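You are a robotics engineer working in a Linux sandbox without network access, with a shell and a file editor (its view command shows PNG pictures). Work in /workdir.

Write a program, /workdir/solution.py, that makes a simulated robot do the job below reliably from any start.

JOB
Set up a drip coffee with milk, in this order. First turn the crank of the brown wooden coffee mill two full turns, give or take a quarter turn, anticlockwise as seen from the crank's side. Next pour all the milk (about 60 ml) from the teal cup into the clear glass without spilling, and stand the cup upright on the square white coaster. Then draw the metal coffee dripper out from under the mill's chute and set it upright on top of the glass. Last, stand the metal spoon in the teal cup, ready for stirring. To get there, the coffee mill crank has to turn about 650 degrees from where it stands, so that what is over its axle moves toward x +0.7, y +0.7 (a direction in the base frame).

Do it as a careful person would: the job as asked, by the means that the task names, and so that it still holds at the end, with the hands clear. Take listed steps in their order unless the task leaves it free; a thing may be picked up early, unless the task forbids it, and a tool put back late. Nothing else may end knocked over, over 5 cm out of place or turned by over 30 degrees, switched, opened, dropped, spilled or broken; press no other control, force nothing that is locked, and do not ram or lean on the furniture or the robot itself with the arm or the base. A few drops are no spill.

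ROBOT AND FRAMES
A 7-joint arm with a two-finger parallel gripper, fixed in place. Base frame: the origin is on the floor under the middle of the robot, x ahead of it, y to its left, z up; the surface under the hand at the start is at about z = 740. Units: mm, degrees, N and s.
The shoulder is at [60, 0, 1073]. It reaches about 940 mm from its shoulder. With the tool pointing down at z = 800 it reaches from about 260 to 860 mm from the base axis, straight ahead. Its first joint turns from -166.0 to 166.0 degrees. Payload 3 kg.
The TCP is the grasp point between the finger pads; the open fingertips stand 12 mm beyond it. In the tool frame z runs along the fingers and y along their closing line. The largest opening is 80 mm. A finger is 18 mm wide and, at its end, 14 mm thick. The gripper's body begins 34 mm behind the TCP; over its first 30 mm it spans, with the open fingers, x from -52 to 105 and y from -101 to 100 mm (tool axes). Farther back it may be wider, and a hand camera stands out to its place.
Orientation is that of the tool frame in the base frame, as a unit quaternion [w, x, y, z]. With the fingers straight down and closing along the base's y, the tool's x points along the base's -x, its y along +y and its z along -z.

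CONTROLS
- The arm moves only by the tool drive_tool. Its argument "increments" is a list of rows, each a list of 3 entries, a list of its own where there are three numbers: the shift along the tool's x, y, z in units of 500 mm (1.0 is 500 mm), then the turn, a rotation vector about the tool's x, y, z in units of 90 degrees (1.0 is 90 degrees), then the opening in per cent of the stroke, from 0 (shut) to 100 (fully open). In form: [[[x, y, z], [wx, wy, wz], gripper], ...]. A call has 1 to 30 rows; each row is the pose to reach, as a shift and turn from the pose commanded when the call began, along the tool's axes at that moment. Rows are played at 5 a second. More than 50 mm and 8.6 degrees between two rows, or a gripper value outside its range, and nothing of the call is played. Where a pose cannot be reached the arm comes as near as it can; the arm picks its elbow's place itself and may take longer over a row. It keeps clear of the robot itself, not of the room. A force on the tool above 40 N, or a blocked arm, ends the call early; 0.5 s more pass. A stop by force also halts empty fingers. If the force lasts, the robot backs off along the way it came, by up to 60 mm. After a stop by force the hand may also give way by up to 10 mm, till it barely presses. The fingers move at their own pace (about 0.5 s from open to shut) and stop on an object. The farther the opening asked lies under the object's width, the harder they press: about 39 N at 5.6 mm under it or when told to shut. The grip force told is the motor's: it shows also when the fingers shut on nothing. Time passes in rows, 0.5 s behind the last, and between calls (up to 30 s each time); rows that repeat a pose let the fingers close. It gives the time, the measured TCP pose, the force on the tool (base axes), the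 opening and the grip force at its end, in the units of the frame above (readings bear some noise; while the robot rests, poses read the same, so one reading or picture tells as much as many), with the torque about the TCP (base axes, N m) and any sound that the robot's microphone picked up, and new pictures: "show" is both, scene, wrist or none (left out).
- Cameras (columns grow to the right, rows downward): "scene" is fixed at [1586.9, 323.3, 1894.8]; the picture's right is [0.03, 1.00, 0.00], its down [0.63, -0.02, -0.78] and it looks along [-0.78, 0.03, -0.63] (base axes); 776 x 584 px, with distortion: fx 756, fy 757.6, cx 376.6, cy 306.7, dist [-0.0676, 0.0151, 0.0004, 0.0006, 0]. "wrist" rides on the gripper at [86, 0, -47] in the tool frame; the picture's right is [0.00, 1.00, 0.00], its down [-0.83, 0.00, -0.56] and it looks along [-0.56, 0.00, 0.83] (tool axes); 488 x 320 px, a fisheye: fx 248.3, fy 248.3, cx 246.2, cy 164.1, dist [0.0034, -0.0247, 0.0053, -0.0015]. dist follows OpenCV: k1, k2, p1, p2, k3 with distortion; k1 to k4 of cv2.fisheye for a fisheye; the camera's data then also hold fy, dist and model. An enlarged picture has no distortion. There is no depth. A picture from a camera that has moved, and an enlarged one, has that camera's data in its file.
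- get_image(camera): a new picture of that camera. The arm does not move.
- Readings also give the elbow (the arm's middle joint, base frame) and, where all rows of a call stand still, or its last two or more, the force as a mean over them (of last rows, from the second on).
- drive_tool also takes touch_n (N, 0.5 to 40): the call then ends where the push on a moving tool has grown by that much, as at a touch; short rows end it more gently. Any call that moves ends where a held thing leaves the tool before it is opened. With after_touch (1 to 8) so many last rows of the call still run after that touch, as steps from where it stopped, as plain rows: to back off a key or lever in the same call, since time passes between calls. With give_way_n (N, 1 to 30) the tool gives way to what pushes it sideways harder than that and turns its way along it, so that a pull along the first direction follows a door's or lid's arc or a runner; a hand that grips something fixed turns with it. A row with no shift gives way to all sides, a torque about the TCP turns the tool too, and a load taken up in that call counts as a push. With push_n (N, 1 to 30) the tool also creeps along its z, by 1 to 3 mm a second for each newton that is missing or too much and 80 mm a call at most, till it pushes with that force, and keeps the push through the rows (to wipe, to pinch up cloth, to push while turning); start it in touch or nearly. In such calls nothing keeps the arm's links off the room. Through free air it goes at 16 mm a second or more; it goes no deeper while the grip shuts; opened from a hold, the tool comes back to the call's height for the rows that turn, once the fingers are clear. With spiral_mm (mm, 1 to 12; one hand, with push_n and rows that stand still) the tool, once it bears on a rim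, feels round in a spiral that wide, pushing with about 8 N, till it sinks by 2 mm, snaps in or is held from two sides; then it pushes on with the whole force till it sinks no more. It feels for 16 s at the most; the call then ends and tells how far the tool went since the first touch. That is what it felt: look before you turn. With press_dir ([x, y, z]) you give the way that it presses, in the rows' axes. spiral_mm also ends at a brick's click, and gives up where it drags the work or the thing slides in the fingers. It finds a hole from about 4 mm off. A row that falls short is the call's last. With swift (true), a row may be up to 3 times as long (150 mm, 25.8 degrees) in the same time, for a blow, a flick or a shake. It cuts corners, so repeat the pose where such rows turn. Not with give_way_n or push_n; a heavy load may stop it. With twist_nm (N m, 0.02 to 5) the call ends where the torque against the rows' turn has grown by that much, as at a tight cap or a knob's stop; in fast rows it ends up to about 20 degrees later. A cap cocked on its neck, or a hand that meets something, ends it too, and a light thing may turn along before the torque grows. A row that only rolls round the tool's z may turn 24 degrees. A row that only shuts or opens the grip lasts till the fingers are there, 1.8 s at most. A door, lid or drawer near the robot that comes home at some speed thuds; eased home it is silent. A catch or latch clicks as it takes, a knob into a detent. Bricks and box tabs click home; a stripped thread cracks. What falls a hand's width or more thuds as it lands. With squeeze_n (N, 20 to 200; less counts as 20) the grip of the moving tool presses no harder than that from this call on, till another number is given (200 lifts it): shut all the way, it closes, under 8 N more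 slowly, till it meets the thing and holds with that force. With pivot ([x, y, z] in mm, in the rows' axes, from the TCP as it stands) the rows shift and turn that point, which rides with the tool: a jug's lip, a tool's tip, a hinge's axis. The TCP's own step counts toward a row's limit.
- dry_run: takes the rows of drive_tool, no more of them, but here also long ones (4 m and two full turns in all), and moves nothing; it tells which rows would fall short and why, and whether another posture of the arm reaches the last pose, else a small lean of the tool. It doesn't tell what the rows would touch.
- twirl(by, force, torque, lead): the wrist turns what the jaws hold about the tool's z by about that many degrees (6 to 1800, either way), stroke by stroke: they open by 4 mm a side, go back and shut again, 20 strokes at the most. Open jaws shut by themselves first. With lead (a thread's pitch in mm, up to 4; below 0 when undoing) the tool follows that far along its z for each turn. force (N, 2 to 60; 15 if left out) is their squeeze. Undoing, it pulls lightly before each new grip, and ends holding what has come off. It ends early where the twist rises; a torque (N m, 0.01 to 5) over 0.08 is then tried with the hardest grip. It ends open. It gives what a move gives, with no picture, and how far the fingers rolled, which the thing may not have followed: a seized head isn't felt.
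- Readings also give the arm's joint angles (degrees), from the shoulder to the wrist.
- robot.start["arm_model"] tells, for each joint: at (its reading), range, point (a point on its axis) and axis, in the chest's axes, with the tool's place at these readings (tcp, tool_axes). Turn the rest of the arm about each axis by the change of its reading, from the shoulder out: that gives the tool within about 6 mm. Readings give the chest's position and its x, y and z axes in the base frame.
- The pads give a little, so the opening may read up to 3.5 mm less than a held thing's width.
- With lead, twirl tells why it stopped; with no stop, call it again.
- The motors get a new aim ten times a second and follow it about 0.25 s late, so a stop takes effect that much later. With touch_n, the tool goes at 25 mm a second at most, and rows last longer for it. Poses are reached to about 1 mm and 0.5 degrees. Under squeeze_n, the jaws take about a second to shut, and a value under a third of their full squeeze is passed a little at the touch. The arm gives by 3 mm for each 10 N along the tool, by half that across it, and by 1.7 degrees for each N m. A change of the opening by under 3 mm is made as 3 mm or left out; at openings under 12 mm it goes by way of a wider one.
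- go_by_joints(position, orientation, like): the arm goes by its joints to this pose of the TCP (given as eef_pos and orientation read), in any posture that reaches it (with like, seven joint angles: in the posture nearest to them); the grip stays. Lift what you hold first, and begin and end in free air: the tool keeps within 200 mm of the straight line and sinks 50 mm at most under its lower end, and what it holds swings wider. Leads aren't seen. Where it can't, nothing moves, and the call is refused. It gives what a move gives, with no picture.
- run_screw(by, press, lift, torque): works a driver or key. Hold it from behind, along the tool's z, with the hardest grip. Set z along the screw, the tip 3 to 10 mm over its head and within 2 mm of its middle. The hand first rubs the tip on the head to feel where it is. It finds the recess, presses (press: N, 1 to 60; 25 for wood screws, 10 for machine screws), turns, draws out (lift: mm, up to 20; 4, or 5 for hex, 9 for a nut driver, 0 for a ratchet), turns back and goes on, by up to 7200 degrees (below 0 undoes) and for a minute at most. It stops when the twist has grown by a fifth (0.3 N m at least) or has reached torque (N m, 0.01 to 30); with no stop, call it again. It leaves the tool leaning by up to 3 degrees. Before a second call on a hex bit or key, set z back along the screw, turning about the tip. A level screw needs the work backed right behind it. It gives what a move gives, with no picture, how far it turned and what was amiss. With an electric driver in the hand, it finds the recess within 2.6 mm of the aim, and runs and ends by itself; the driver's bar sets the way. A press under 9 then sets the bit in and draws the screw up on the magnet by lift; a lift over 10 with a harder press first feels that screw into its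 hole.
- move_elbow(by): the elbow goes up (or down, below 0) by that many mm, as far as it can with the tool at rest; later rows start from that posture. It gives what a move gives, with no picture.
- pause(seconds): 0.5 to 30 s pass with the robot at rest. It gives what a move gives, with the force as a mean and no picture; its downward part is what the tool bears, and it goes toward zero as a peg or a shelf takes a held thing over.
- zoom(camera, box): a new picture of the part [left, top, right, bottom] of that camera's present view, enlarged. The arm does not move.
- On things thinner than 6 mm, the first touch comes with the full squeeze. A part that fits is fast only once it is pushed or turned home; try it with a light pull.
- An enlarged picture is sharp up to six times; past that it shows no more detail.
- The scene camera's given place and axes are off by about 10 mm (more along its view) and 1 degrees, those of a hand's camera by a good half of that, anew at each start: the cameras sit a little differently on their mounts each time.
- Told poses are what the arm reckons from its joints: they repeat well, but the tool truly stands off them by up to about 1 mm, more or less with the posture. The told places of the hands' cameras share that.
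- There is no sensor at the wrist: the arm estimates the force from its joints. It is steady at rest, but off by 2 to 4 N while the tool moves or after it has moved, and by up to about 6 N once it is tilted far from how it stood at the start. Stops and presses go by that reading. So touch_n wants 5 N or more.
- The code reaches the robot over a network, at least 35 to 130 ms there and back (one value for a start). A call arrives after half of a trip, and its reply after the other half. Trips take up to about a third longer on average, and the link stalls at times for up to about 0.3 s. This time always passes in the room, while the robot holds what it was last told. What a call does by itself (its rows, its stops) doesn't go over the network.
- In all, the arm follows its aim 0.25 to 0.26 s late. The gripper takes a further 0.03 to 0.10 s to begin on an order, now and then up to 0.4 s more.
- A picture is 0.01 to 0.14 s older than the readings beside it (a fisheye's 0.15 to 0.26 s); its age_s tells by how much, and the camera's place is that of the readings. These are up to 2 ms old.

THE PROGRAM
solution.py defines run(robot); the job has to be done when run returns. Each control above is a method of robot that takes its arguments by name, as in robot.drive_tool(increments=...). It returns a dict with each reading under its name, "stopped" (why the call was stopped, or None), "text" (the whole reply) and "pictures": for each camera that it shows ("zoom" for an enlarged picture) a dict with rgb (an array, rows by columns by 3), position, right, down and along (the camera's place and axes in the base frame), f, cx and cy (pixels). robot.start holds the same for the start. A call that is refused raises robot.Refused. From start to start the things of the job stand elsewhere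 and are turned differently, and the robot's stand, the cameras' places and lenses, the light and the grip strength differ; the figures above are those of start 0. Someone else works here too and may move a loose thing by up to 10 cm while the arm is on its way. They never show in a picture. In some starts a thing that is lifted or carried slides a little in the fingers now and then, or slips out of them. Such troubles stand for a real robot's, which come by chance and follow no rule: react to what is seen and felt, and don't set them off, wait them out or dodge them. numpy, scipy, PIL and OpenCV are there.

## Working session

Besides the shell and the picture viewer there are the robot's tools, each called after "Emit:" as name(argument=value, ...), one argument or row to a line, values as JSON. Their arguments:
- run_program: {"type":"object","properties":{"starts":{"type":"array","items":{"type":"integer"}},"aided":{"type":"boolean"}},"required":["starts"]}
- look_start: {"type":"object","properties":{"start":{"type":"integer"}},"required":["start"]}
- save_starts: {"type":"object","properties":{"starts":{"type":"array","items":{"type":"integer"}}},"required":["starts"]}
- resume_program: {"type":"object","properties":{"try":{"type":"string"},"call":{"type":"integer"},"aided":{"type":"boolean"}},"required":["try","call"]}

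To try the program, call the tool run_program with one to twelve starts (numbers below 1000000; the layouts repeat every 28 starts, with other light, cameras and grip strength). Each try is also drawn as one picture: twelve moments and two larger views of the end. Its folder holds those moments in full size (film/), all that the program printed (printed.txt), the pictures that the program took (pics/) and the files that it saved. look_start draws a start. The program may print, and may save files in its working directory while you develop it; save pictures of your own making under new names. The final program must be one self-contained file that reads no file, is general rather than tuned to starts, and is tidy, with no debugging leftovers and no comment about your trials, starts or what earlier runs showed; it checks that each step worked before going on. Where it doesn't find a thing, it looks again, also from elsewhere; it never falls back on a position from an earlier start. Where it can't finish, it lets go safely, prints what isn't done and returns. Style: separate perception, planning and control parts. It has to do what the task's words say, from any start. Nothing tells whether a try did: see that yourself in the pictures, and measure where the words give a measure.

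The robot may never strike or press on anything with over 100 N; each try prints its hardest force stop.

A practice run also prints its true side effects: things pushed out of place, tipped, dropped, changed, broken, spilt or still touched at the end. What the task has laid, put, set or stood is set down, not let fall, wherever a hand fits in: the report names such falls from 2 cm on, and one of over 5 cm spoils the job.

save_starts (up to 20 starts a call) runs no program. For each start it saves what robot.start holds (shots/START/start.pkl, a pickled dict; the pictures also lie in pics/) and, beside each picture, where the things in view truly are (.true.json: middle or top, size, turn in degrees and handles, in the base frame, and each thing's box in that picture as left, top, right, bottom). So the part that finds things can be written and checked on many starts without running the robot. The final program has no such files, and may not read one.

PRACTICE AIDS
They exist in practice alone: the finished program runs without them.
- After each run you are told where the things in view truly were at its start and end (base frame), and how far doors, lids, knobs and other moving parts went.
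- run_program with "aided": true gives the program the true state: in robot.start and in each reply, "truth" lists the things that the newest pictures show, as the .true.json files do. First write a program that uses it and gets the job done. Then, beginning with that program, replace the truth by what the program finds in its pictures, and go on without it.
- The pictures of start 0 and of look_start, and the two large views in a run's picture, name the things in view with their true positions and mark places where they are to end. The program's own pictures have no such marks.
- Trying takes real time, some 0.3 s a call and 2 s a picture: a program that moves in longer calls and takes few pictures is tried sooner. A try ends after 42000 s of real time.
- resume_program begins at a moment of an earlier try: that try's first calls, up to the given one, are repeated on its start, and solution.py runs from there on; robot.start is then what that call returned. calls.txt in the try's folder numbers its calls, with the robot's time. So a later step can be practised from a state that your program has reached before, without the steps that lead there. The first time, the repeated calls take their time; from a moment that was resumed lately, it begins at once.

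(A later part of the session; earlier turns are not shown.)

```bash
cd /workdir; cat src/a_head.py src/b1_view.py
```

```text
"""Set up a drip coffee: grind, pour the milk, set the dripper on the glass, stand the spoon in the cup.

The parts are: geometry and shapes, perception, planning, control.  Units are mm and degrees,
and a pose is a 4 x 4 matrix in the base frame.
"""
from collections import namedtuple
from contextlib import suppress
from itertools import combinations, islice, product, zip_longest

import cv2
import numpy as np
from scipy import ndimage
from scipy.optimize import least_squares
from scipy.spatial.transform import Rotation


class Trouble(Exception):
    """A step went otherwise than planned."""


class NoWay(Trouble):
    """No clear way was found."""


# ======================================================================================
# Geometry and shapes
# ======================================================================================

X, Y, Z = np.eye(3)


def unit(v):
    return v / np.maximum(np.linalg.norm(v, axis=-1, keepdims=True), 1e-9)


def heading(azimuth):
    a = np.radians(azimuth)
    return np.stack([np.cos(a), np.sin(a), np.zeros_like(a)], -1)


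def bearing(v):
    return np.degrees(np.arctan2(v[1], v[0]))


def wrap(angle):
    return (angle + 180) % 360 - 180


def shift(v):
    pose = np.eye(4)
    pose[:3, 3] = v
    return pose


def turn(axis, angle=1.0):
    pose = np.eye(4)
    pose[:3, :3] = Rotation.from_rotvec(np.radians(angle) * np.asarray(axis, float)).as_matrix()
    return pose


def inverse(pose):
    return np.linalg.inv(pose)


def carry(pose, points):
    """Points given in a pose's own frame, in the outer frame."""
    return points @ np.swapaxes(pose[..., :3, :3], -1, -2) + (pose[..., None, :3, 3] if pose.ndim > 2 else pose[:3, 3])


def standing(point, azimuth=0.0):
    return shift(point) @ turn(Z, azimuth)


def tool_pose(point, azimuth, pitch):
    """Fingers toward the azimuth and pitched down from level, where the camera is on top."""
    level = np.array([[0, 0, 1, 0], [0, -1, 0, 0], [1, 0, 0, 0], [0, 0, 0, 1.0]])
    return standing(point, azimuth) @ turn(Y, pitch) @ level


def aim(pose):
    """Azimuth and pitch of a tool pose."""
    return bearing(np.cross(Z, pose[:3, 1])), np.degrees(np.arctan2(-pose[2, 2], pose[2, 0]))


def apart(a, b):
    """Distance and angle between poses."""
    trace = np.einsum('...ij,...ij', a[..., :3, :3], b[..., :3, :3])
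    return (np.linalg.norm(a[..., :3, 3] - b[..., :3, 3], axis=-1),
            np.degrees(np.arccos(np.clip((trace - 1) / 2, -1, 1))))


def resample(ways, step, step_angle):
    """Straight steps along ways (n ways of k poses each), without their first poses."""
    steps = []
    for a, b in zip(np.swapaxes(ways, 0, 1)[:-1], np.swapaxes(ways, 0, 1)[1:]):
        length, angle = apart(a, b)
        count = int(np.ceil(max(length.max() / step, angle.max() / step_angle, 0.5)))
        spin = Rotation.from_matrix(np.swapaxes(a[:, :3, :3], 1, 2) @ b[:, :3, :3]).as_rotvec()
        for share in np.arange(1, count + 1) / count:
            poses = a + (b - a) * share
            poses[:, :3, :3] = a[:, :3, :3] @ Rotation.from_rotvec(spin * share).as_matrix()
            steps.append(poses)
    return np.stack(steps, 1)


def disc(middle, radius, step):
    line = np.arange(-(radius // step), radius // step + 1.0) * step
    spots = np.stack(np.meshgrid(line, line, [0]), -1).reshape(-1, 3)
    return spots[np.linalg.norm(spots, axis=1) <= radius] + middle


def upright(spots, azimuths):
    """Poses at each spot, turned each way."""
    poses = np.tile(np.float32([turn(Z, azimuth) for azimuth in azimuths]), (len(spots), 1, 1))
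    poses[:, :3, 3] = np.repeat(spots, len(azimuths), 0)
    return poses


# A thing's own frame has its origin under its middle, on what it stands on.  The mill's x runs
# along the axle, away from the crank, and its y toward its back; the spoon's x toward its bowl.
TABLE = 740.0
Box = namedtuple('Box', 'low high')
Drum = namedtuple('Drum', 'bottom top bottom_radius top_radius')

CUP = Drum(0, 100, 27, 35)
GLASS = Drum(0, 95, 31, 36)
DRIPPER = Drum(0, 60, 31, 32)
FLANGE = Drum(0, 3, 50, 50)
COASTER = Box((-45, -45, 0), (45, 45, 4))
HANDLE = Box((-80, -5, 0), (32, 5, 10))
BOWL = Box((32, -17, 0), (80, 17, 10))
MILL_BASE = Box((-70, -65, 0), (70, 70, 12))
MILL_BACK = Box((-70, 48, 12), (70, 70, 135))
MILL_HEAD = Box((-50, -45, 125), (50, 45, 165))
HOPPER = Drum(165, 217, 22, 45)
CHUTE = Box((-11, -26, 105), (11, 0, 125))
UNDER_CHUTE = np.array([0, -15, 12.0])

# The crank's frame lies on the axle, with its z along the crank's arm.
AXLE = np.array([0, -5, 142.0])
CRANK_RADIUS = 55.0
CRANK_ARM = Box((-81, -8, -8), (-75, 8, 63))
KNOB = Box((-121, -10, 45), (-81, 10, 65))

SOLIDS = {'mill': [MILL_BASE, MILL_BACK, MILL_HEAD, HOPPER, CHUTE], 'crank': [CRANK_ARM, KNOB],
          'cup': [CUP], 'glass': [GLASS], 'dripper': [DRIPPER, FLANGE], 'coaster': [COASTER],
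          'spoon': [HANDLE, BOWL]}

CAMERA_PLACE, CAMERA_TILT = np.array([86, 0, -47.0]), 34.0      # in the tool frame
FINGER_BALLS = 12       # the first of the hand's balls


def crank_pose(mill, angle):
    """The angle counts from straight up, anticlockwise as seen from the crank's side."""
    return mill @ shift(AXLE) @ turn(X, -angle)


def displacement(name, a, b):
    """How far a thing has moved between two poses; only the spoon's turn counts."""
    points = np.outer([-60, 60] if name == 'spoon' else [0], X)
    return np.linalg.norm(carry(a, points) - carry(b, points), axis=1).max()


def distance_to(solid, points):
    """Signed distance from points, given in the solid's frame, to a box or a drum."""
    if isinstance(solid, Box):
        low, high = np.float32(solid.low), np.float32(solid.high)
        out = [np.maximum(low[i] - points[..., i], points[..., i] - high[i]) for i in range(3)]
    else:
        z = points[..., 2]
        share = np.clip((z - solid.bottom) / (solid.top - solid.bottom), 0, 1)
        radius = solid.bottom_radius + share * (solid.top_radius - solid.bottom_radius)
        out = [np.hypot(points[..., 0], points[..., 1]) - radius, np.maximum(solid.bottom - z, z - solid.top)]
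    return np.sqrt(sum(np.maximum(o, 0) ** 2 for o in out)) + np.minimum(np.maximum.reduce(out), 0)


def balls(xs, ys, zs, radius):
    return np.array([(x, y, z, radius) for x in xs for y in ys for z in zs], float)


def moved(pose, spheres):
    """Balls given in the frame of a pose, or of each of many poses, in the outer frame."""
    centres = carry(pose, spheres[:, :3])
    return np.concatenate([centres, np.broadcast_to(spheres[:, 3:], centres.shape[:-1] + (1,))], -1)


def hand_balls(opening):
    """The hand and wrist as balls (x, y, z, radius) in the tool frame."""
    pad = np.array([-1, 1]) * opening / 2
    out = np.array([-1, 1])
    return np.vstack([
        balls([-5, 5], np.r_[pad + 4 * out, pad + 10 * out], [8], 4), balls([0], pad + 9 * out, [-4], 9),
        balls([0], pad + 14 * out, [-21], 13),
        balls([0], np.linspace(-79, 79, 7), [-58, -80], 22), balls([-12, 12], np.linspace(-93, 93, 9), [-44], 8),
        balls([-48], [-16, 0, 16], [-43, -79], 4), balls([-41], [-9, 9], [-61], 11),
        balls([96], [-12, 12], [-43], 3), balls([109], [-12, 12], [-62], 3), balls([77], [-12, 12], [-57], 3),
        balls([93], [0], [-59], 15), balls([68], [0], [-70], 10), balls([45], [0], [-80], 10),
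        balls([0], [0], [-125, -155], 46), balls([0], [-55, 55], [-126], 34), balls([0], [0], [-207, -240], 56)])


def thing_balls(name):
    """A thing that is carried, as balls in its own frame."""
    if name == 'spoon':
        return np.vstack([balls(np.linspace(-75, 25, 6), [0], [5], 5), balls([45, 67], [-9, 9], [6], 7),
                          balls([75], [0], [6], 5)])
    rings = []
    for drum in SOLIDS[name]:
        for share in (0.03, 0.35, 0.66, 0.97) if drum.top > 10 else (0.5,):
            radius = drum.bottom_radius + share * (drum.top_radius - drum.bottom_radius)
            centres = heading(np.arange(0, 360, 30)) * (radius - 2) + Z * share * drum.top
            rings.append(np.c_[centres, np.full(12, 2)])
    return np.vstack(rings)


# ======================================================================================
# Perception
# ======================================================================================

class View:
    """A picture of the wrist camera, as logarithms of its colours, with the hand blanked out."""

    def __init__(self, picture, tool, opening, mount):
        self.rgb, self.tool = picture['rgb'], tool
        self.lens = np.float32(picture['dist']) if picture.get('model') == 'fisheye' else None
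        self.focal = np.float32([picture['f'], picture.get('fy', picture['f'])])
        self.centre = np.float32([picture['cx'], picture['cy']])
        told = shift(picture['position'])
        told[:3, :3] = Rotation.from_matrix(np.c_[picture['right'], picture['down'], picture['along']]).as_matrix()
        self.in_tool = inverse(tool) @ told
        self.remount(mount)
        self.logs = np.log(np.float32(self.rgb) + 10)
        self.open = np.ones(self.rgb.shape[:2], np.uint8)
        self.blurred = {}
        if self.lens is not None:
            rows, columns = np.indices(self.open.shape)
            self.open[np.hypot(columns - self.centre[0], rows - self.centre[1]) > 1.02 * self.focal[0]] = 0
        for ball in moved(tool, hand_balls(opening)[:FINGER_BALLS]):
            self.blank(ball[None] + [0, 0, 0, 1.5])

    def remount(self, mount):
        """The mount is how the camera truly sits, against where it is told to be, in the tool frame."""
        self.pose = self.tool @ mount @ self.in_tool
        self.eye, self.from_base = self.pose[:3, 3], np.float32(inverse(self.pose))

    def blank(self, spheres):
        """Take no notice of the part of the picture that the balls span."""
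        shells = spheres[:, None, :3] + spheres[:, None, 3:] * heading(np.arange(0, 360, 30)) @ self.pose[:3, :3].T
        pixels = self.project(shells).reshape(-1, 2).clip(-2000, 2000)
        cv2.fillConvexPoly(self.open, cv2.convexHull(np.int32(pixels)), 0)

    def project(self, points):
        local = carry(self.from_base, np.float32(points))
        x, y, z = local[..., 0], local[..., 1], np.maximum(local[..., 2], 1e-3)
        if self.lens is None:
            scale = 1 / z
        else:
            off = np.sqrt(x * x + y * y) + 1e-6
            angle = np.arctan(off / z)
            scale = angle * np.polyval([*self.lens[::-1], np.float32(1)], angle * angle) / off
        return np.stack([x * scale * self.focal[0] + self.centre[0], y * scale * self.focal[1] + self.centre[1]], -1)

    def rays(self, pixels):
        """Directions in the camera's own frame."""
        flat = (np.reshape(pixels, (-1, 2)) - self.centre) / self.focal
        if self.lens is not None:
            flat = cv2.fisheye.undistortPoints(flat[None], np.eye(3), np.float64(self.lens))[0]
        return unit(np.c_[flat, np.ones(len(flat))])

    def colours(self, points, blur):
        """Colours at rows of points, blurred by so many mm; not a number where the picture shows none."""
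        pixels = blur * self.focal[0] / np.linalg.norm(points[0, 0] - self.eye)
        sigma = 0.5 * 1.4 ** max(0, round(np.log(2 * pixels + 1e-3) / np.log(1.4)))
        if sigma not in self.blurred:
            self.blurred[sigma] = cv2.GaussianBlur(self.logs, None, sigma)
            self.blurred[sigma][self.open == 0] = np.nan
        return cv2.remap(self.blurred[sigma], self.project(points), None, cv2.INTER_LINEAR, borderValue=[np.nan] * 3)


def calibrate(views):
    """The camera's mount, from features that several views share: their rays have to meet."""
    sift = cv2.SIFT_create(contrastThreshold=0.02, enable_precise_upscale=True)
    features = []
    for view in views:
        spots, marks = sift.detectAndCompute(cv2.cvtColor(view.rgb, cv2.COLOR_RGB2GRAY), view.open)
        features.append((view.rays([spot.pt for spot in spots]), marks))
    pairs, rays = [], []
    for i, j in combinations(range(len(views)), 2):
        if np.linalg.norm(views[i].eye - views[j].eye) > 20:
            for best, second in cv2.BFMatcher().knnMatch(features[i][1], features[j][1], k=2):
                if best.distance < 0.8 * second.distance:
                    pairs.append((i, j))
                    rays.append((features[i][0][best.queryIdx], features[j][0][best.trainIdx]))
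    pairs, rays = np.array(pairs), np.array(rays)

    def mount(error):
        return shift(CAMERA_PLACE + error[:3]) @ turn(error[3:]) @ shift(-CAMERA_PLACE)

    def misses(error):
        poses = np.array([view.tool @ mount(error) @ view.in_tool for view in views])[pairs]
        sights = np.einsum('nkij,nkj->nki', poses[..., :3, :3], rays)
        planes = np.cross(unit(poses[:, 1, :3, 3] - poses[:, 0, :3, 3])[:, None], sights)
        return 400 * (planes[:, 0] * sights[:, 1]).sum(1) / np.sqrt((planes ** 2).sum((1, 2)))

    # The features of one view share the arm's own small errors, so they count as a few measurements only.
    error, spread = np.zeros(6), np.repeat([7, 0.6], 3)
    likely = np.abs(misses(error)) < 16
    doubt = 0.3 * np.sqrt(likely.sum() / (10 * len(views))) / spread

    def residuals(error, scale):
        miss = misses(error)[likely] / scale
        return np.r_[scale * np.sign(miss) * np.sqrt(np.log1p(miss ** 2)), error * doubt]
    for scale in (3, 1, 0.4):
        error = least_squares(residuals, error, x_scale=spread, args=(scale,)).x
    if (np.abs(misses(error)) < 1).sum() < 60:
        raise Trouble('the pictures share too few features to find how the camera sits')
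    return mount(error)
```

```bash
cd /workdir; cat src/b2_find.py src/b3_room.py
```

```text
# A thing is recognised by marks.  A mark is two points in the thing's frame and a weighting of
# the colours; it agrees with a picture if the first point has more of that than the second.
TEAL, GREY, BRASS = np.array([-2, 2, 0]), np.array([-2.8, 0, 2.8]), np.array([0, 3.3, -3.3])
PALE, DARK = np.array([0, 0, 2.5]), np.array([-1.4, -0.7, 0])


def ring(radius, z, count=32):
    """Points on an edge, and the way outward at each."""
    outward = heading(np.arange(count) * 360 / count)
    return outward * radius + Z * z, outward


def outline(box, eye, rounding=0, spacing=12):
    """The level edges that bound a box as an eye above sees it."""
    (x0, y0, low), (x1, y1, high) = np.add(box.low, rounding), np.subtract(box.high, rounding)
    corners = np.array([[x0, y0, 0], [x1, y0, 0], [x1, y1, 0], [x0, y1, 0], [x0, y0, 0]], float)
    points, outward = [], []
    for start, end in zip(corners, corners[1:]):
        line = np.linspace(start, end, int(np.linalg.norm(end - start) / spacing) + 2)[1:-1]
        line += Z * (low if np.cross(end - start, Z) @ (eye - start) > 0 else high)
        outward.append(unit(np.cross(end - start, eye - line)))
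        points.append(line + rounding * outward[-1])
    return np.vstack(points), np.vstack(outward)


def rod(start, end, radius, eye, count=5):
    """The two edges that a rod shows to an eye."""
    axis = np.linspace(start, end, count)
    aside = unit(np.cross(np.subtract(end, start), eye - axis))
    return np.vstack([axis + radius * aside, axis - radius * aside]), np.vstack([aside, -aside])


def across(edge, first, second, colour):
    points, outward = edge
    return np.hstack([points + first * outward, points + second * outward, np.tile(colour, (len(points), 1))])


def marks_of(name, gap, eye):
    """The gap is how far a mark's points lie from their edge: wide to search, narrow to measure."""
    def edge(line, colour, depth=10):
        return across(line, -min(gap, depth), gap, colour)

    def ridge(line, colour, width):
        return np.vstack([across(line, 0, side * (width / 2 + gap), colour) for side in (-1, 1)])

    if name == 'cup':
        parts = [edge(ring(35.2, CUP.top, 48), TEAL, 2), across(ring(31.5, CUP.top, 16), -gap, min(gap, 2), DARK),
                 across(ring(20, CUP.top - 10, 16), 10, 30, TEAL)]
    elif name == 'glass':
        parts = [ridge(ring(34.3, GLASS.top), PALE, 2.5), ridge(ring(30, 3, 8), PALE, 2.5)]
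    elif name == 'dripper':
        parts = [across(ring(29.6, DRIPPER.top), -gap, min(gap, 1.3), DARK), edge(ring(49, FLANGE.top), GREY)]
    elif name == 'coaster':
        parts = [edge(outline(COASTER, eye), PALE)]
    elif name == 'spoon':
        outward = heading(np.r_[-162:163:18])
        parts = [edge(rod([-74, 0, 9], [24, 0, 9], 4.8, 1e3 * Z, 9), GREY, 4),
                 edge((np.tile([-80, 0, 9], (3, 1)), -X), GREY),
                 edge((outward * [24.3, 17, 0] + [55, 0, 9], outward), GREY)]
    elif name == 'hopper':
        parts = [edge(ring(44.5, HOPPER.top), BRASS), across(ring(8, HOPPER.top - 25, 8), 25, 0, BRASS)]
    elif name == 'mill':
        parts = [marks_of('hopper', gap, eye), edge(rod(AXLE - 55 * X, AXLE - 72 * X, 4, eye), GREY, 4)]
        parts += [edge(outline(box, eye, rounding, 8), DARK) for box, rounding in ((MILL_BASE, 1), (MILL_HEAD, 5))]
    else:
        near, far = (np.array([x, 0, CRANK_RADIUS]) for x in (KNOB.high[0], KNOB.low[0]))
        aside = unit(np.cross(X, eye - far))
        bulge = np.sign(eye[0] - far[0]) * np.cross(aside, X)
        end = far + 9.5 * heading(np.linspace(-40, 40, 4))[:, :2] @ [bulge, aside]
        middle, half = np.add(*CRANK_ARM) / 2, np.subtract(CRANK_ARM.high, CRANK_ARM.low) / 2
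        arm = rod(middle - 26 * Z, middle + 28 * Z, np.abs(unit(np.cross(Z, eye - middle))) @ half, eye, 7)
        parts = [edge(rod(near - 6 * X, far + 4 * X, 9.5, eye, 6), DARK), across((end, -X), -gap - 3, gap + 3, DARK),
                 edge(arm, GREY, 3)]
    return np.vstack(parts)


def agreement(sightings, poses, blur):
    """How well the marks agree with their views, from -1 to 1, for each of many poses of the thing."""
    total, count = np.zeros(len(poses)), np.zeros(len(poses))
    for view, marks in sightings:
        for part in np.array_split(np.arange(len(poses)), len(poses) // 4000 + 1):
            colours = view.colours(carry(np.float32(poses[part]), np.float32(marks[:, :6]).reshape(-1, 3)), blur)
            response = np.tanh(np.einsum('pmc,mc->pm', colours[:, ::2] - colours[:, 1::2], np.float32(marks[:, 6:])))
            total[part] += np.nansum(response, 1)
            count[part] += np.isfinite(response).sum(1)
    return total / np.maximum(count + 3, 0.4 * max(len(marks) for _, marks in sightings))


def unhidden(eye, points, things):
    """Which points the things, given as (name, pose), do not hide from the eye, or from each of many."""
    steps, sights = np.geomspace(5, 300, 22), (eye - points)[..., None, :]
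    way, ahead = points[:, None] + unit(sights) * steps[:, None], steps < np.linalg.norm(sights, axis=-1)
    clear = np.ones(ahead.shape[:-1], bool)
    for name, pose in things:
        local = carry(inverse(pose), way)
        for solid in SOLIDS[name]:
            clear &= ~(ahead & (distance_to(solid, local) < -1.5)).any(-1)
    return clear


def sight(name, views, pose, gap, things=()):
    """Each view with the marks of a thing that it can show, no finer than its pixels."""
    sightings = []
    for view in views:
        eye = carry(inverse(pose), view.eye)
        marks = marks_of(name, max(gap, 2 * np.linalg.norm(eye) / view.focal[0]), eye)
        sightings.append((view, marks[unhidden(view.eye, carry(pose, (marks[:, :3] + marks[:, 3:6]) / 2), things)]))
    return [(view, marks) for view, marks in sightings if len(marks) > 3]


def refine(name, views, pose, nudges, things):
    """Climb to the pose that agrees best; nudges(size) are the small moves allowed, in the thing's frame."""
    score = 0
    for gap, sizes in ((3, (2, 1)), (1.5, (1, 0.5, 0.25))):
        own = [(name, pose)] if name in ('mill', 'dripper') else []
        sightings = sight(name, views, pose, gap, things + own)
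        if not sightings:
            return pose, 0
        for size in sizes:
            moves = np.array([np.eye(4), *nudges(size), *nudges(-size)])
            for _ in range(6):
                scores = agreement(sightings, pose @ moves, gap / 2)
                pose, score = pose @ moves[scores.argmax()], scores.max()
                if scores.argmax() == 0:
                    break
    return pose, score


def on_the_flat(turning):
    return lambda size: [shift(size * X), shift(size * Y)] + [turn(Z, size)] * turning


def search(name, views, poses, nudges, things, tries=4):
    """The best of many poses, refined, and its agreement."""
    marks = marks_of(name, 4, 1e3 * Z)
    for some, kept in ((marks[::3], len(poses) // 30 + 200), (marks, 200)):
        poses = poses[np.argsort(-agreement([(view, some) for view in views], poses, 2))[:kept]]
    found = []
    while len(poses) and len(found) < tries:
        found.append(refine(name, views, poses[0], nudges, things))
        length, angle = apart(poses, poses[0])
        poses = poses[(length > 12) | (angle > 15)]
    return max(found, key=lambda fit: fit[1])


def reconcile(name, views, pose, things):
    """Views differ by a few mm among themselves: the mean of what each gives near the pose, and its agreement."""
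    fits = [refine(name, [view], pose, on_the_flat(False), things) for view in views]
    scores = np.array([max(score, 0) * (displacement(name, fit, pose) < 6) for fit, score in fits])
    offsets = [(fit - pose)[:3, 3] for fit, _ in fits]
    return shift(scores @ offsets / max(scores.sum(), 0.1)) @ pose, scores.mean()

def wood_like(colours, wood):
    """Whether colours could be the table's, in light or shade."""
    off = colours - wood
    return (np.abs(np.diff(off, axis=-1)).max(-1) < 0.14) & (off[..., 1] > -0.7) & (off[..., 1] < 0.4)


def plane_sweep(view, others, wood):
    """For every second pixel: the point at which the other views match it best, and if it is wood."""
    rows, columns = np.indices(view.open.shape)[:, ::2, ::2]
    sights = np.float32(view.rays(np.stack([columns, rows], -1)) @ view.pose[:3, :3].T).reshape(*rows.shape, 3)
    slopes = sights / np.maximum(-sights[..., 2:], 0.15)
    own = view.colours(view.eye + 400 * sights, 1.5)
    usable = np.isfinite(own[..., 0]) & (sights[..., 2] < -0.15)
    own = np.nan_to_num(own, nan=4)
    guide = own - own.mean(-1, keepdims=True) * 0.6
    offsets = list(product(range(-4, 5, 2), repeat=2))
    kin = [np.exp(-np.abs(np.roll(guide, offset, (0, 1)) - guide).sum(-1) / 0.15) for offset in offsets]
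    depths = np.r_[view.eye[2], 1 / np.linspace(1 / (view.eye[2] - TABLE), 1 / 150, 72)]
    costs = []
    for depth in depths:
        misfits = []
        for other in others:
            off = other.colours(np.float32(view.eye + slopes * depth), 1.5) - own
            unseen = np.isnan(off[..., 0])
            off[unseen] = 0
            misfit = np.abs(off - 0.7 * cv2.blur(off.mean(-1), (7, 7))[..., None]).sum(-1)
            misfits.append(cv2.blur(np.where(unseen, np.float32(0.5), np.minimum(misfit, 0.7)), (3, 3)))
        cost = np.tensordot(np.float32([0.4, 0.4, 0.2]), np.sort(misfits, 0)[:3], 1)
        costs.append(sum(weight * np.roll(cost, offset, (0, 1)) for weight, offset in zip(kin, offsets)) / sum(kin))
    costs, wooden = np.array(costs), wood_like(own, wood)
    costs[:2] -= 0.03       # floor and table are likelier than anything between
    costs[1] -= 0.1 * wooden
    depth = np.where(usable & (costs.min(0) < 0.4), depths[costs.argmin(0)], np.nan)
    return np.dstack([view.eye + slopes * depth[..., None], wooden])


def surface_points(views, wood):
    """Points from the table up on which more views agree than see past them, and which are wood."""
    clouds = []
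    for view in views:
        middle = view.eye + 450 * view.pose[:3, 2]
        alike = sorted(views, key=lambda other: np.linalg.norm(other.eye + 450 * other.pose[:3, 2] - middle))
        clouds.append(plane_sweep(view, alike[1:7], wood))
    points = np.concatenate([cloud[cloud[..., 2] > TABLE - 1] for cloud in clouds])
    agree, differ = np.zeros((2, len(points)))
    for view, cloud in zip(views, clouds):
        column, row = np.int32(np.round(view.project(points[:, :3]).clip(-9, 9999) / 2)).T
        inside = (column >= 0) & (column < cloud.shape[1]) & (row >= 0) & (row < cloud.shape[0])
        beyond = np.where(inside, points[:, 2] - cloud[row * inside, column * inside, 2], np.nan)
        agree += np.abs(beyond) < 10
        differ += beyond > 30
    points = points[(agree >= 2) & (agree > differ + 1)]
    return points[:, :3], points[:, 3] > 0


def true_tops(tops, views):
    """A plain, brightly coloured thing gives the sweep little to match: it goes on up as far as its hue does."""
    def hues(points):
        return np.ma.masked_invalid(np.diff([view.colours(points[None], 2)[0] for view in views], axis=-1))
    own = np.ma.median(hues(tops), 0).filled(0)
    growing = np.abs(own).max(1) > 0.8
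    for _ in range(32):
        unlike = np.abs(hues(tops + 6 * Z) - own).max(-1) > 0.45
        growing &= unlike.mean(0).filled(0) < 0.4
        tops = tops + np.outer(growing, 6 * Z)
    return tops


class Room:
    """Maps of the bare table and of what else stands about."""
    CELL, SIZE = 6.0, np.array([220, 220, 85])

    def __init__(self, middle, points, wooden):
        self.corner = np.float32([*(middle[:2] - self.CELL * self.SIZE[:2] / 2), TABLE])
        inside = (np.abs(points[:, :2] - middle[:2]) < self.CELL * (self.SIZE[:2] / 2 - 1)).all(1)
        self.points, wooden = points[inside], wooden[inside]
        wood = self.tally(self.points[wooden & (self.points[:, 2] < TABLE + 3)])
        other = self.tally(self.points[~wooden & (self.points[:, 2] < TABLE + 15)])
        patches, _ = ndimage.label(ndimage.binary_opening(ndimage.binary_closing(wood > other / 4), iterations=2))
        self.bare = patches == 1 + np.bincount(patches.ravel(), minlength=2)[1:].argmax()
        self.near_table = ndimage.distance_transform_edt(~self.bare) * self.CELL < 60
        self.flat_things = self.near_table & ndimage.binary_dilation(other > wood / 2)
        self.gaps = self.footings = None

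    def cells(self, points):
        cells = np.int32((points - self.corner) / self.CELL + 0.5).clip(0, self.SIZE - 1)
        return cells[..., 0], cells[..., 1], cells[..., 2]

    def tally(self, points):
        counts = np.zeros(self.SIZE[:2])
        np.add.at(counts, self.cells(points)[:2], 1)
        return counts

    def leave_out(self, things, views):
        """The things of the job, given as (name, pose), have shapes of their own and are no clutter."""
        points = self.points[self.points[:, 2] > TABLE + 8]
        ground = self.corner + self.CELL * np.moveaxis(np.indices((*self.SIZE[:2], 1)), 0, -1)[:, :, 0]
        for name, pose in things:
            for solid in SOLIDS[name]:
                local = carry(inverse(pose), points)
                points = points[np.minimum(distance_to(solid, local), distance_to(solid, local - 20 * Z)) > 16]
                self.bare |= distance_to(solid, carry(inverse(pose), ground)) < (36 if name in ('cup', 'glass') else 14)
        counts = np.zeros(self.SIZE, np.float32)
        np.add.at(counts, self.cells(points), 1)
        sure = (counts > 0) & (ndimage.uniform_filter(counts, 3) * 27 > 5.5)
        clumps = sure * ndimage.label(ndimage.maximum_filter(sure, 5))[0]
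        sure &= np.bincount(clumps.ravel())[clumps] > 60
        heights = (sure * self.CELL * np.arange(self.SIZE[2])).max(2)
        if (heights > 110).any():
            sure[self.cells(true_tops((ground + heights[..., None] * Z)[heights > 110], views))] = True
        # The camera sees little of what rises behind a tall thing, so that is taken as filled.
        tall = self.corner + self.CELL * np.argwhere(sure)
        tall = tall[tall[:, 2] > TABLE + 215]
        for step in range(30, 200, 15):
            sure[self.cells(tall + step * (unit(tall * [1, 1, 0]) + 1.3 * Z))] = True
        filled = np.logical_or.accumulate(sure[..., ::-1], axis=2)[..., ::-1]
        filled[0, 0, 0] = True
        self.gaps = np.float32(ndimage.distance_transform_edt(~filled) * self.CELL)
        self.footings = ndimage.distance_transform_edt(ndimage.binary_closing(self.bare) & ~filled[..., 0]) * self.CELL

    def gap(self, points):
        """Distance to the clutter."""
        return self.gaps[self.cells(points)]

    def footing(self, points):
        """Distance to the nearest place that is not bare table."""
        return self.footings[self.cells(points)[:2]]
```

```bash
cd /workdir; cat src/b4_scene.py; cat dev/rp.py; cat dev/logger.py; ls runs/026_start137; cat runs/026_start137/printed.txt
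```

```text
class Scene:
    """Where everything is, as far as the pictures tell."""
    SURE = {'hopper': 0.4, 'mill': 0.6, 'knob': 0.27, 'cup': 0.52, 'glass': 0.42, 'dripper': 0.44, 'coaster': 0.6,
            'spoon': 0.52}      # the agreement from which a thing counts as seen
    SURE_FROM_AFAR = {'hopper': 0.52, 'cup': 0.5, 'glass': 0.54, 'coaster': 0.68, 'spoon': 0.62}
    SEARCH = {'coaster': (6, range(0, 90, 10)), 'spoon': (5, range(0, 360, 6))}

    def __init__(self, first_view):
        self.first_view, self.mount = first_view, np.eye(4)
        self.at, self.seen = {}, set()      # seen: found in a picture since it was last handled
        self.room = self.wood = None

    def top(self, name):
        solid = SOLIDS[name][0]
        return carry(self.at[name], Z * (solid.top if isinstance(solid, Drum) else solid.high[2]))

    def stands_on(self, name, other, tolerance):
        return {name, other} <= self.seen and np.linalg.norm(self.at[name][:3, 3] - self.top(other)) < tolerance

    def opaque(self, *without):
        return [(name, pose) for name, pose in self.at.items() if name not in (*without, 'glass')]

    def support(self, name, points):
        """Height of what a thing would stand on, at each of the points."""
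        heights = np.full(len(points), TABLE)
        for other in {'cup': ['coaster'], 'dripper': ['coaster', 'mill', 'glass']}.get(name, []):
            if other in self.at:
                top = self.top(other)[2]
                local = carry(inverse(self.at[other]), points * [1, 1, 0] + Z * (top - 1))
                heights[distance_to(SOLIDS[other][0], local) < 0] = top
        return heights

    def window(self, tool, target, radius):
        """The part of the wrist picture that shows a ball round the target, if that is worth enlarging."""
        view = self.first_view
        target = carry(view.tool @ inverse(tool), target)
        half = view.focal[0] * np.arctan(radius / np.linalg.norm(target - view.eye))
        if half > 140:
            return None
        middle = np.clip(view.project(target), half, np.array(view.open.shape[::-1]) - 1 - half)
        return [int(edge) for edge in (*(middle - half), *(middle + half))]

    # ---- single things ---------------------------------------------------------------

    def look(self, name, views, middle, radius, where=None):
        """The best fit for a thing upright within the radius, and its agreement."""
        step, azimuths = self.SEARCH.get(name, (4, [bearing(self.at.get(name, np.eye(4))[:3, 0])]))
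        spots = disc(middle, radius, step)
        if where is not None and where[self.room.cells(spots)[:2]].any():
            spots = spots[where[self.room.cells(spots)[:2]]]
        spots[:, 2] = self.support(name, spots)
        things = self.opaque(name, *(['mill', 'crank'] if name == 'hopper' else []))
        return search(name, views, upright(spots, azimuths), on_the_flat(name in self.SEARCH), things)

    def find(self, name, views, radius):
        """Update a thing's place, if it is seen within the radius; a fit at its old place needs less agreement."""
        fits = [self.look(name, views, self.at[name][:3, 3], within, self.room.near_table) for within in (6, radius)]
        if len(views) > 1:
            fits += [reconcile(name, views, pose, self.opaque(name)) for pose, _ in fits]
        stayed = [displacement(name, pose, self.at[name]) < 8 for pose, _ in fits]
        (pose, score), stayed = max(zip(fits, stayed), key=lambda option: option[0][1] * (1.2 if option[1] else 1))
        if score < self.SURE[name] * (0.7 if stayed else 1):
            return False
        self.at[name] = pose
        self.seen.add(name)
        return True

    def rate(self, part, views, pose, gap, mill):
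        """Agreement of the mill or its knob at a pose."""
        sightings = sight(part, views, pose, gap, self.opaque('mill', 'crank') + [('mill', mill)])
        return agreement(sightings, pose[None], gap / 2)[0] if sightings else 0

    def best_crank(self, views, mill, angles, gap):
        return max((self.rate('knob', views, crank_pose(mill, angle), gap, mill), angle) for angle in angles)

    def find_mill(self, views, radius, swing):
        """Update the mill's place, if it is seen within the radius and the swing; tells its crank's angle.

        The mill looks much the same turned by quarters, so the knob decides between them.
        """
        hopper, score = self.look('hopper', views, self.at['mill'][:3, 3], radius)
        if score < self.SURE['hopper']:
            return None
        fits, azimuths = [], bearing(self.at['mill'][:3, 0]) + np.arange(-swing, swing, 5)
        for quarter in np.array_split(upright(hopper[None, :3, 3], azimuths), swing // 45):
            mill = max(quarter, key=lambda pose: self.rate('mill', views, pose, 4, pose))
            mill, score = refine('mill', views, np.float64(mill), on_the_flat(True), self.opaque('mill', 'crank'))
            about = self.best_crank(views, mill, range(0, 360, 6), 3)[1]
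            knob_score, angle = self.best_crank(views, mill, range(about - 39, about + 40, 3), 1.5)
            fits.append((score + knob_score, angle, mill))
        score, angle, mill = max(fits, key=lambda fit: fit[0])
        if score < self.SURE['mill']:
            return None
        self.at['mill'] = mill
        return self.find_crank(views, angle)

    def find_crank(self, views, about):
        """The crank's angle, if its knob is seen near the angle given."""
        score, angle = self.best_crank(views, self.at['mill'], about + np.arange(-20, 21), 1.5)
        if score < self.SURE['knob']:
            return None
        self.at['crank'] = crank_pose(self.at['mill'], angle)
        return angle

    def shows_milk(self, name, views):
        """Whether the bottom of the cup or the glass, seen through its mouth, is paler than wood."""
        floor, top, palest = disc(8 * Z, 20, 4), SOLIDS[name][0].top, []
        for view in views:
            eye = carry(inverse(self.at[name]), view.eye)
            mouth = floor + (eye - floor) * (top - 8) / (eye[2] - 8)
            colours = view.colours(carry(self.at[name], floor)[None], 1)[0]
            palest += list(colours[(np.hypot(mouth[:, 0], mouth[:, 1]) < 28) & np.isfinite(colours[:, 0])].min(1))
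        if len(palest) < 15:
            raise Trouble(f'the bottom of the {name} is not to be seen')
        return np.percentile(palest, 70) > self.wood.min() + 0.35

    def shows_cup(self, view):
        """Whether a view from beside the rim has teal where the cup should be."""
        colours = view.colours(carry(self.at['cup'], ring(22, CUP.top - 10)[0])[None], 1)[0]
        return (colours @ TEAL > 0.3).sum() > (colours @ TEAL <= 0.3).sum()

    def left_at_cup(self, name):
        return name not in self.seen and np.linalg.norm((self.at[name] - self.at['cup'])[:2, 3]) < 70

    def shows_spoon_in_cup(self, views, earlier_views):
        """Whether the handle leans out over the rim: a bar darker than both its sides that was not there before."""
        poses = np.array([self.at['cup'] @ turn(Z, azimuth) @ shift([29, 0, CUP.top]) @ turn(Y, lean)
                          for azimuth in range(0, 360, 3) for lean in range(8, 37, 4)])
        axis = carry(poses, np.outer(np.arange(4, 41, 4), Z))

        def darkness(view):
            aside = 9 * unit(np.cross(poses[:, None, :3, 2], view.eye - axis))
            left, middle, right = (view.colours(axis + side * aside, 1)[..., 0] for side in (-1, 0, 1))
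            return np.nan_to_num(np.tanh(4 * (np.minimum(left, right) - middle))).mean(1)
        now, before = (np.mean([darkness(view) for view in some], 0) for some in (views, earlier_views))
        return (now - np.maximum(before, 0)).max() > 0.4

    @staticmethod
    def grip_on(name, view, grip):
        """How a held thing sits in the fingers, if plainly otherwise than before: a spoon swings, others slide."""
        def swing(angle):
            return shift(grip[:3, 3]) @ turn(Y, angle) @ shift(-grip[:3, 3])

        def nudges(size):
            return [shift(size * Y / 2)] + ([swing(size)] if name == 'spoon' else [shift(size * X), shift(size * Z)])
        if name == 'spoon':
            moves = [swing(angle) for angle in range(-10, 41)]
        else:
            moves = [shift(slide) for slide in product(range(-10, 11, 2), [0], range(-30, 7, 2))]
        before = view.tool @ inverse(grip)
        pose, score = search(name, [view], before @ np.array(moves), nudges, [], 3)
        if score < 0.35:
            return grip
        then, now = agreement(sight(name, [view], pose, 2), np.array([before, pose]), 1)
        return inverse(pose) @ view.tool if then < now * (0.6 + displacement(name, before, pose) / 70) else grip

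    # ---- the whole table -------------------------------------------------------------

    def sketch(self, views, middle):
        """Find how the camera sits, and first places of the tall things; tells whether all were seen."""
        self.at, self.room, self.mount = {}, None, calibrate(views)
        for view in (self.first_view, *views):
            view.remount(self.mount)
        for name, look in (('mill', 'hopper'), ('cup', 'cup'), ('glass', 'glass')):
            pose, score = self.look(look, views, middle, 1000)
            if score < self.SURE_FROM_AFAR[look]:
                return False
            self.at[name] = pose
        return True

    def survey(self, views):
        """After a sketch, find the other things and map the room; tells whether all were seen."""
        around = np.concatenate([carry(self.at[name], ring(70, 0)[0]) for name in ('cup', 'glass')])[None]
        self.wood = np.nanmedian(np.concatenate([view.colours(around, 3)[0] for view in views]), 0)
        middle = np.mean([self.at[name][:3, 3] for name in ('mill', 'cup', 'glass')], 0)
        room = self.room = Room(middle, *surface_points(views, self.wood))
        if self.find_mill(views, 20, 180) is not None:
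            self.at['dripper'] = self.at['mill'] @ shift(UNDER_CHUTE)
        for name in ('coaster', 'spoon'):
            pose, score = self.look(name, views, middle, 700, room.flat_things)
            if score > self.SURE_FROM_AFAR[name]:
                self.at[name] = pose
        room.leave_out(self.at.items(), views)
        self.seen = set(self.at)
        return len(self.at) == len(SOLIDS)
exec(open('/workdir/dev/rm.py').read().split("if __name__=='__main__' and sys.argv[0].endswith('rm.py')")[0])
def startno(run): return int(run.split('start')[1])
def kin(run):
    n=startno(run); n=n if os.path.exists(f'/workdir/shots/{n}') else n%28
    return Kinematics(pickle.load(open(f'/workdir/shots/{n}/start.pkl','rb')))
def cloud(run,L=None):
    L=L or load(run); f='/workdir/dev/cache/%s.pkl'%run; n=max(i for i,e in enumerate(L) if e['step']=='survey')+1
    if not os.path.exists(f):
        views=[mkview(e,L[n]['mount']) for e in L[:n]]; at=L[n]['at']
        around=np.concatenate([carry(at[name],ring(70,0)[0]) for name in ('cup','glass')])[None]
        wood=np.nanmedian(np.concatenate([v.colours(around,3)[0] for v in views]),0)
        pickle.dump((wood,surface_points(views,wood)),open(f,'wb'))
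    return n,pickle.load(open(f,'rb'))
def scene_at(run,i,L=None):
    L=L or load(run); n,(wood,pts)=cloud(run,L); at=L[n]['at']
    sc=Scene(mkview(L[0],L[n]['mount'])); sc.mount=L[n]['mount']; sc.wood=wood
    sc.room=Room(np.mean([at[k][:3,3] for k in ('mill','cup','glass')],0),*pts); sc.room.leave_out(at.items(),[mkview(e,L[n]['mount']) for e in L[:n]]); sc.at=dict(L[i]['at']); sc.seen=set(sc.at)
    return sc,Planner(kin(run),sc)
def desc(P,sc):
    L=inverse(sc.at['mill'])@P
    return '(%d,%d,%d|az%d p%d)'%(*L[:3,3],wrap(bearing(np.cross(Z,L[:3,1]))-90),np.degrees(np.arctan2(-L[2,2],L[2,0])))
_load=load
NOMINAL=np.eye(4); NOMINAL[:3,:3]=Rotation.from_matrix(np.array([[0,1,0],[-.8264,0,-.5632],[-.5632,0,.8264]]).T).as_matrix(); NOMINAL[:3,3]=[85.7,0,-48]
def raw(run):
    """An unaided run's pictures as log entries, by picture number."""
    import json; out={}
    for f in sorted(glob.glob('/workdir/runs/%s/pics/*.png'%run)):
        k=int(os.path.basename(f)[:3])
        if k==0: continue
        j=json.load(open(f[:-3]+'json')); P=shift(j['position']); P[:3,:3]=Rotation.from_matrix(np.c_[j['right'],j['down'],j['along']]).as_matrix()
        fish=j.get('model')=='fisheye'; rgb=cv2.imread(f)[...,::-1].copy(); tool=P@inverse(NOMINAL)
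        out[k]=dict(png=cv2.imencode('.png',rgb)[1],lens=np.float32(j['dist']) if fish else None,focal=np.float32([j['f'],j.get('fy',j['f'])]),centre=np.float32([j['cx'],j['cy']]),in_tool=NOMINAL,tool=tool,opening=80,mount=np.eye(4),k=k,truth={},fresh=[],held=None,step='')
    return out
def load(run):
    if os.path.exists('/workdir/runs/%s/log2.pkl'%run): return _load(run)
    f='/workdir/dev/cache/%s_L.pkl'%run
    if not os.path.exists(f):
        L=list(raw(run).values()); n=min(i for i,e in enumerate(L) if e['lens'] is None)
        views=[mkview(e) for e in L[:n]]; sc=Scene(views[0]); sc.sketch(views,np.array([60,0,790.]))
        global surface_points
        sp=surface_points; got=[]
        def spy(v,w): got.append((w,sp(v,w))); return got[0][1]
        surface_points=spy; sc.survey(views); surface_points=sp
        pickle.dump(got[0],open('/workdir/dev/cache/%s.pkl'%run,'wb'))
        for i,e in enumerate(L): e.update(mount=sc.mount,at=dict(sc.at),step='survey' if i<n else 'later')
        pickle.dump(L,open(f,'wb'))
    return pickle.load(open(f,'rb'))


# ---- development logging (never steers) ----
import pickle, time, builtins
import resource
_C = open('moves.txt', 'w'); _F = open('dev.txt', 'w'); _T0 = time.time()
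def note(*a):
    s = ' '.join(map(str, a)); builtins.print(s, file=_F, flush=True)
    if s.startswith('NOTE'): builtins.print(s[:220])
def print(*a): note('PRINT', *a); builtins.print(*[str(x)[:260] for x in a])
NAMES = {'cup': 'tooth mug', 'glass': 'glass', 'coaster': 'blank coaster', 'dripper': 'coffee dripper', 'spoon': 'spoon'}
LOG, TRUTH, FRESH, CALLS, LAST = [], {}, [], [0], [0]
def true_pose(T, name):
    if name == 'mill':
        c = T['coffee mill crank']; yaw = bearing(-np.array(c['axis']))
        if 'coffee mill' in T and abs(wrap(T['coffee mill']['yaw'] - yaw)) < 2: yaw = T['coffee mill']['yaw']
        m = standing(c['pivot'], yaw) @ shift([70, 5, -142]); m[2, 3] = TABLE; return m
    t = T[NAMES[name]]; c = t['centre']; return standing([c[0], c[1], t['foot_top_z'][0]], t['yaw'])
LIMIT = 9999
class Enough(Exception): pass
class Spy:
    def __init__(s, robot): s.r = robot; s.start = robot.start; s.Refused = robot.Refused; s.take(robot.start)
    def take(s, reply):
        if 'truth' in reply and reply.get('pictures'):
            FRESH[:] = [t['name'] for t in reply['truth']]
            for t in reply['truth']:
                old = TRUTH.get(t['name'])
                if old and t['name'] in NAMES.values() and 'centre' in t and np.linalg.norm(np.subtract(t['centre'], old['centre'])) > 6:
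                    key = [k for k, v in NAMES.items() if v == t['name']][0]
                    if key in B.scene.seen or key in ('glass', 'coaster'): note('NOTE truly moved', key, np.round(old['centre']), np.round(t['centre']), 'call', CALLS[0], 'tcp', B.arm.pose[:3, 3].round())
                TRUTH[t['name']] = t
        if 'heard' in reply.get('text', '') or 'sound' in reply: note('  sound', reply.get('sound'), CALLS[0])
    def __getattr__(s, name):
        def call(**k):
            CALLS[0] += 1
            if CALLS[0] > LIMIT: raise Enough
            try: reply = getattr(s.r, name)(**k)
            except s.Refused as e: note('NOTE refused', name, e, np.round(k.get('like', 0)), 'from', B.arm.joints.round()); CALLS[0] -= 1; raise
            if 'eef_pos' in reply: builtins.print(CALLS[0], name, '%.0f' % (time.time() - _T0), reply.get('t'), np.round(reply['eef_pos']), np.round(reply['joint angles']), np.round(reply['wrist_force']), reply['width'], reply.get('stopped') or '', file=_C, flush=True)
            if name == 'drive_tool' and (reply['joint angles'][3] > 170.5 or abs(reply['joint angles'][2]) > 75): note('NOTE posture', CALLS[0], np.round(reply['joint angles']))
            s.take(reply)
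            if reply.get('stopped'): note('  STOP', CALLS[0], reply['stopped'][:70], np.round(reply['eef_pos']), np.round(reply['wrist_force']))
            return reply
        return call
_picture = Skills.picture
def picture(self, *a):
    v = _picture(self, *a)
    LOG.append(dict(png=cv2.imencode('.png', v.rgb)[1], lens=v.lens, focal=v.focal, centre=v.centre, in_tool=v.in_tool, tool=v.tool, truth=dict(TRUTH), fresh=list(FRESH), held=self.held, grip=self.grip, opening=self.arm.width, step=STEP[0], at=dict(self.scene.at), mount=self.scene.mount, call=CALLS[0]))
    if self.held and NAMES[self.held] in FRESH:
        t = TRUTH[NAMES[self.held]]; off = np.array(t['centre']) - carry(v.tool @ inverse(self.grip), Z * {'cup': 50, 'dripper': 30, 'spoon': 5}[self.held])
        note(('NOTE' if np.linalg.norm(off) > 8 or (self.held != 'spoon' and t.get('tilt', 0) > 6 and abs(aim(v.tool)[1] - aim(self.grip)[1]) < 5) else '  '), 'in hand', self.held, off.round(1), 'tilt', t.get('tilt'), 'w', self.arm.width, 'pic', len(LOG) - 1)
    return v
Skills.picture = picture
_search = search
def search(*a, **k):
    r = _search(*a, **k); LAST[0] = r[1]; return r
def err(scene, name):
    if not TRUTH or NAMES.get(name, 'coffee mill crank') not in TRUTH: return None
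    G, P = true_pose(TRUTH, name), scene.at[name]
    if name == 'spoon' and apart(G, P)[1] > 90: G = G @ turn(Z, 180)
    return (P - G)[:3, 3].round(1), round(float(wrap(bearing(P[:3, 0]) - bearing(G[:3, 0]))), 1) if name in ('spoon', 'mill') else 0
_find = Scene.find
def find(self, name, views, radius):
    before = self.at[name]; ok = _find(self, name, views, radius); e = err(self, name)
    bad = not ok or (e is not None and (np.linalg.norm(e[0]) > 5 or abs(e[1]) > 4))
    note('NOTE' if bad else '  ', 'find', name, len(views), ok, 'score %.2f' % LAST[0], 'shift %.1f' % displacement(name, before, self.at[name]), 'err', *(e or ()), 'pic', len(LOG) - 1, 'call', CALLS[0])
    return ok
Scene.find = find
_fc = Scene.find_crank
def find_crank(self, views, about):
    a = _fc(self, views, about); t = TRUTH.get('coffee mill crank', {}).get('now')
    note('NOTE' if a is None or (t is not None and abs(wrap(a - t)) > 6) else '  ', 'crank', len(views), a, 'true', t, 'score %.2f' % (self.rate('knob', views, crank_pose(self.at['mill'], a), 1.5, self.at['mill']) if a is not None else 0), 'mill %.2f' % self.rate('mill', views, self.at['mill'], 1.5, self.at['mill']), *(err(self, 'mill') or ()), 'pic', len(LOG) - 1)
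    return a
Scene.find_crank = find_crank
for _n in ('sketch', 'survey', 'shows_milk', 'shows_spoon_in_cup', 'shows_cup'):
    def _w(self, *a, _f=getattr(Scene, _n), _n=_n):
        t = time.time(); r = _f(self, *a)
        note('  ', _n, r, '%.0fs' % (time.time() - t), *([(n, *(err(self, n) or ())) for n in self.at if n != 'crank'] if _n in ('sketch', 'survey') else []))
        if _n == 'survey': pickle.dump(self.room.points.astype(np.float16), open('points.pkl', 'wb')); np.savez_compressed('room.npz', corner=self.room.corner, footings=self.room.footings, height=(self.room.gaps == 0).sum(2), bare=self.room.bare)
        return r
    setattr(Scene, _n, _w)
_first = Planner.first
def first(routes, purpose):
    r = _first(routes, purpose)
    if purpose != 'rise' or r.cost > 8: note('NOTE' if r.cost > 35 else '  ', 'plan', purpose, 'cost %.1f' % r.cost, 'aim', np.round(aim(r.pose)), 'call', CALLS[0])
    return r
Planner.first = staticmethod(first)
STEP = ['']
for _n in ('survey', 'grind', 'empty_cup', 'cap_glass', 'stand_spoon', 'recover'):
    def _w(self, *a, _f=getattr(Barista, _n), _n=_n, **k):
        STEP[0] = _n; note('==', _n, 'call', CALLS[0], 'pic', len(LOG), '%.0fs' % (time.time() - _T0)); return _f(self, *a, **k)
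    setattr(Barista, _n, _w)
_init = Barista.__init__
def __init__(self, robot):
    global B; B = self; _init(self, robot)
Barista.__init__ = __init__
_run = run
def run(robot):
    np.set_printoptions(suppress=True, linewidth=200, legacy='1.25')
    try: _run(Spy(robot))
    except Enough: pass
    except Exception:
        import traceback; note(traceback.format_exc()); builtins.print('CRASH', traceback.format_exc()[-300:])
    finally: note('rss', resource.getrusage(0).ru_maxrss // 1024, 'cpu %.0f' % time.process_time()); pickle.dump(LOG, open('log2.pkl', 'wb'))
calls.txt
film
film.png
pics
printed.txt
solution.py
While trying to pour the milk: the fingers met something short of the cup
While trying to stand the spoon in the cup: the spoon has been moved
While trying to stand the spoon in the cup: the spoon did not come down where it should
While trying to stand the spoon in the cup: the spoon did not come down where it should
While trying to stand the spoon in the cup: no clear way to put the spoon aside
While trying to stand the spoon in the cup: no clear way to put the spoon aside
While trying to stand the spoon in the cup: no clear way to put the spoon aside
While standing clear: no clear way to put the spoon aside
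Not done: stand the spoon in the cup
```

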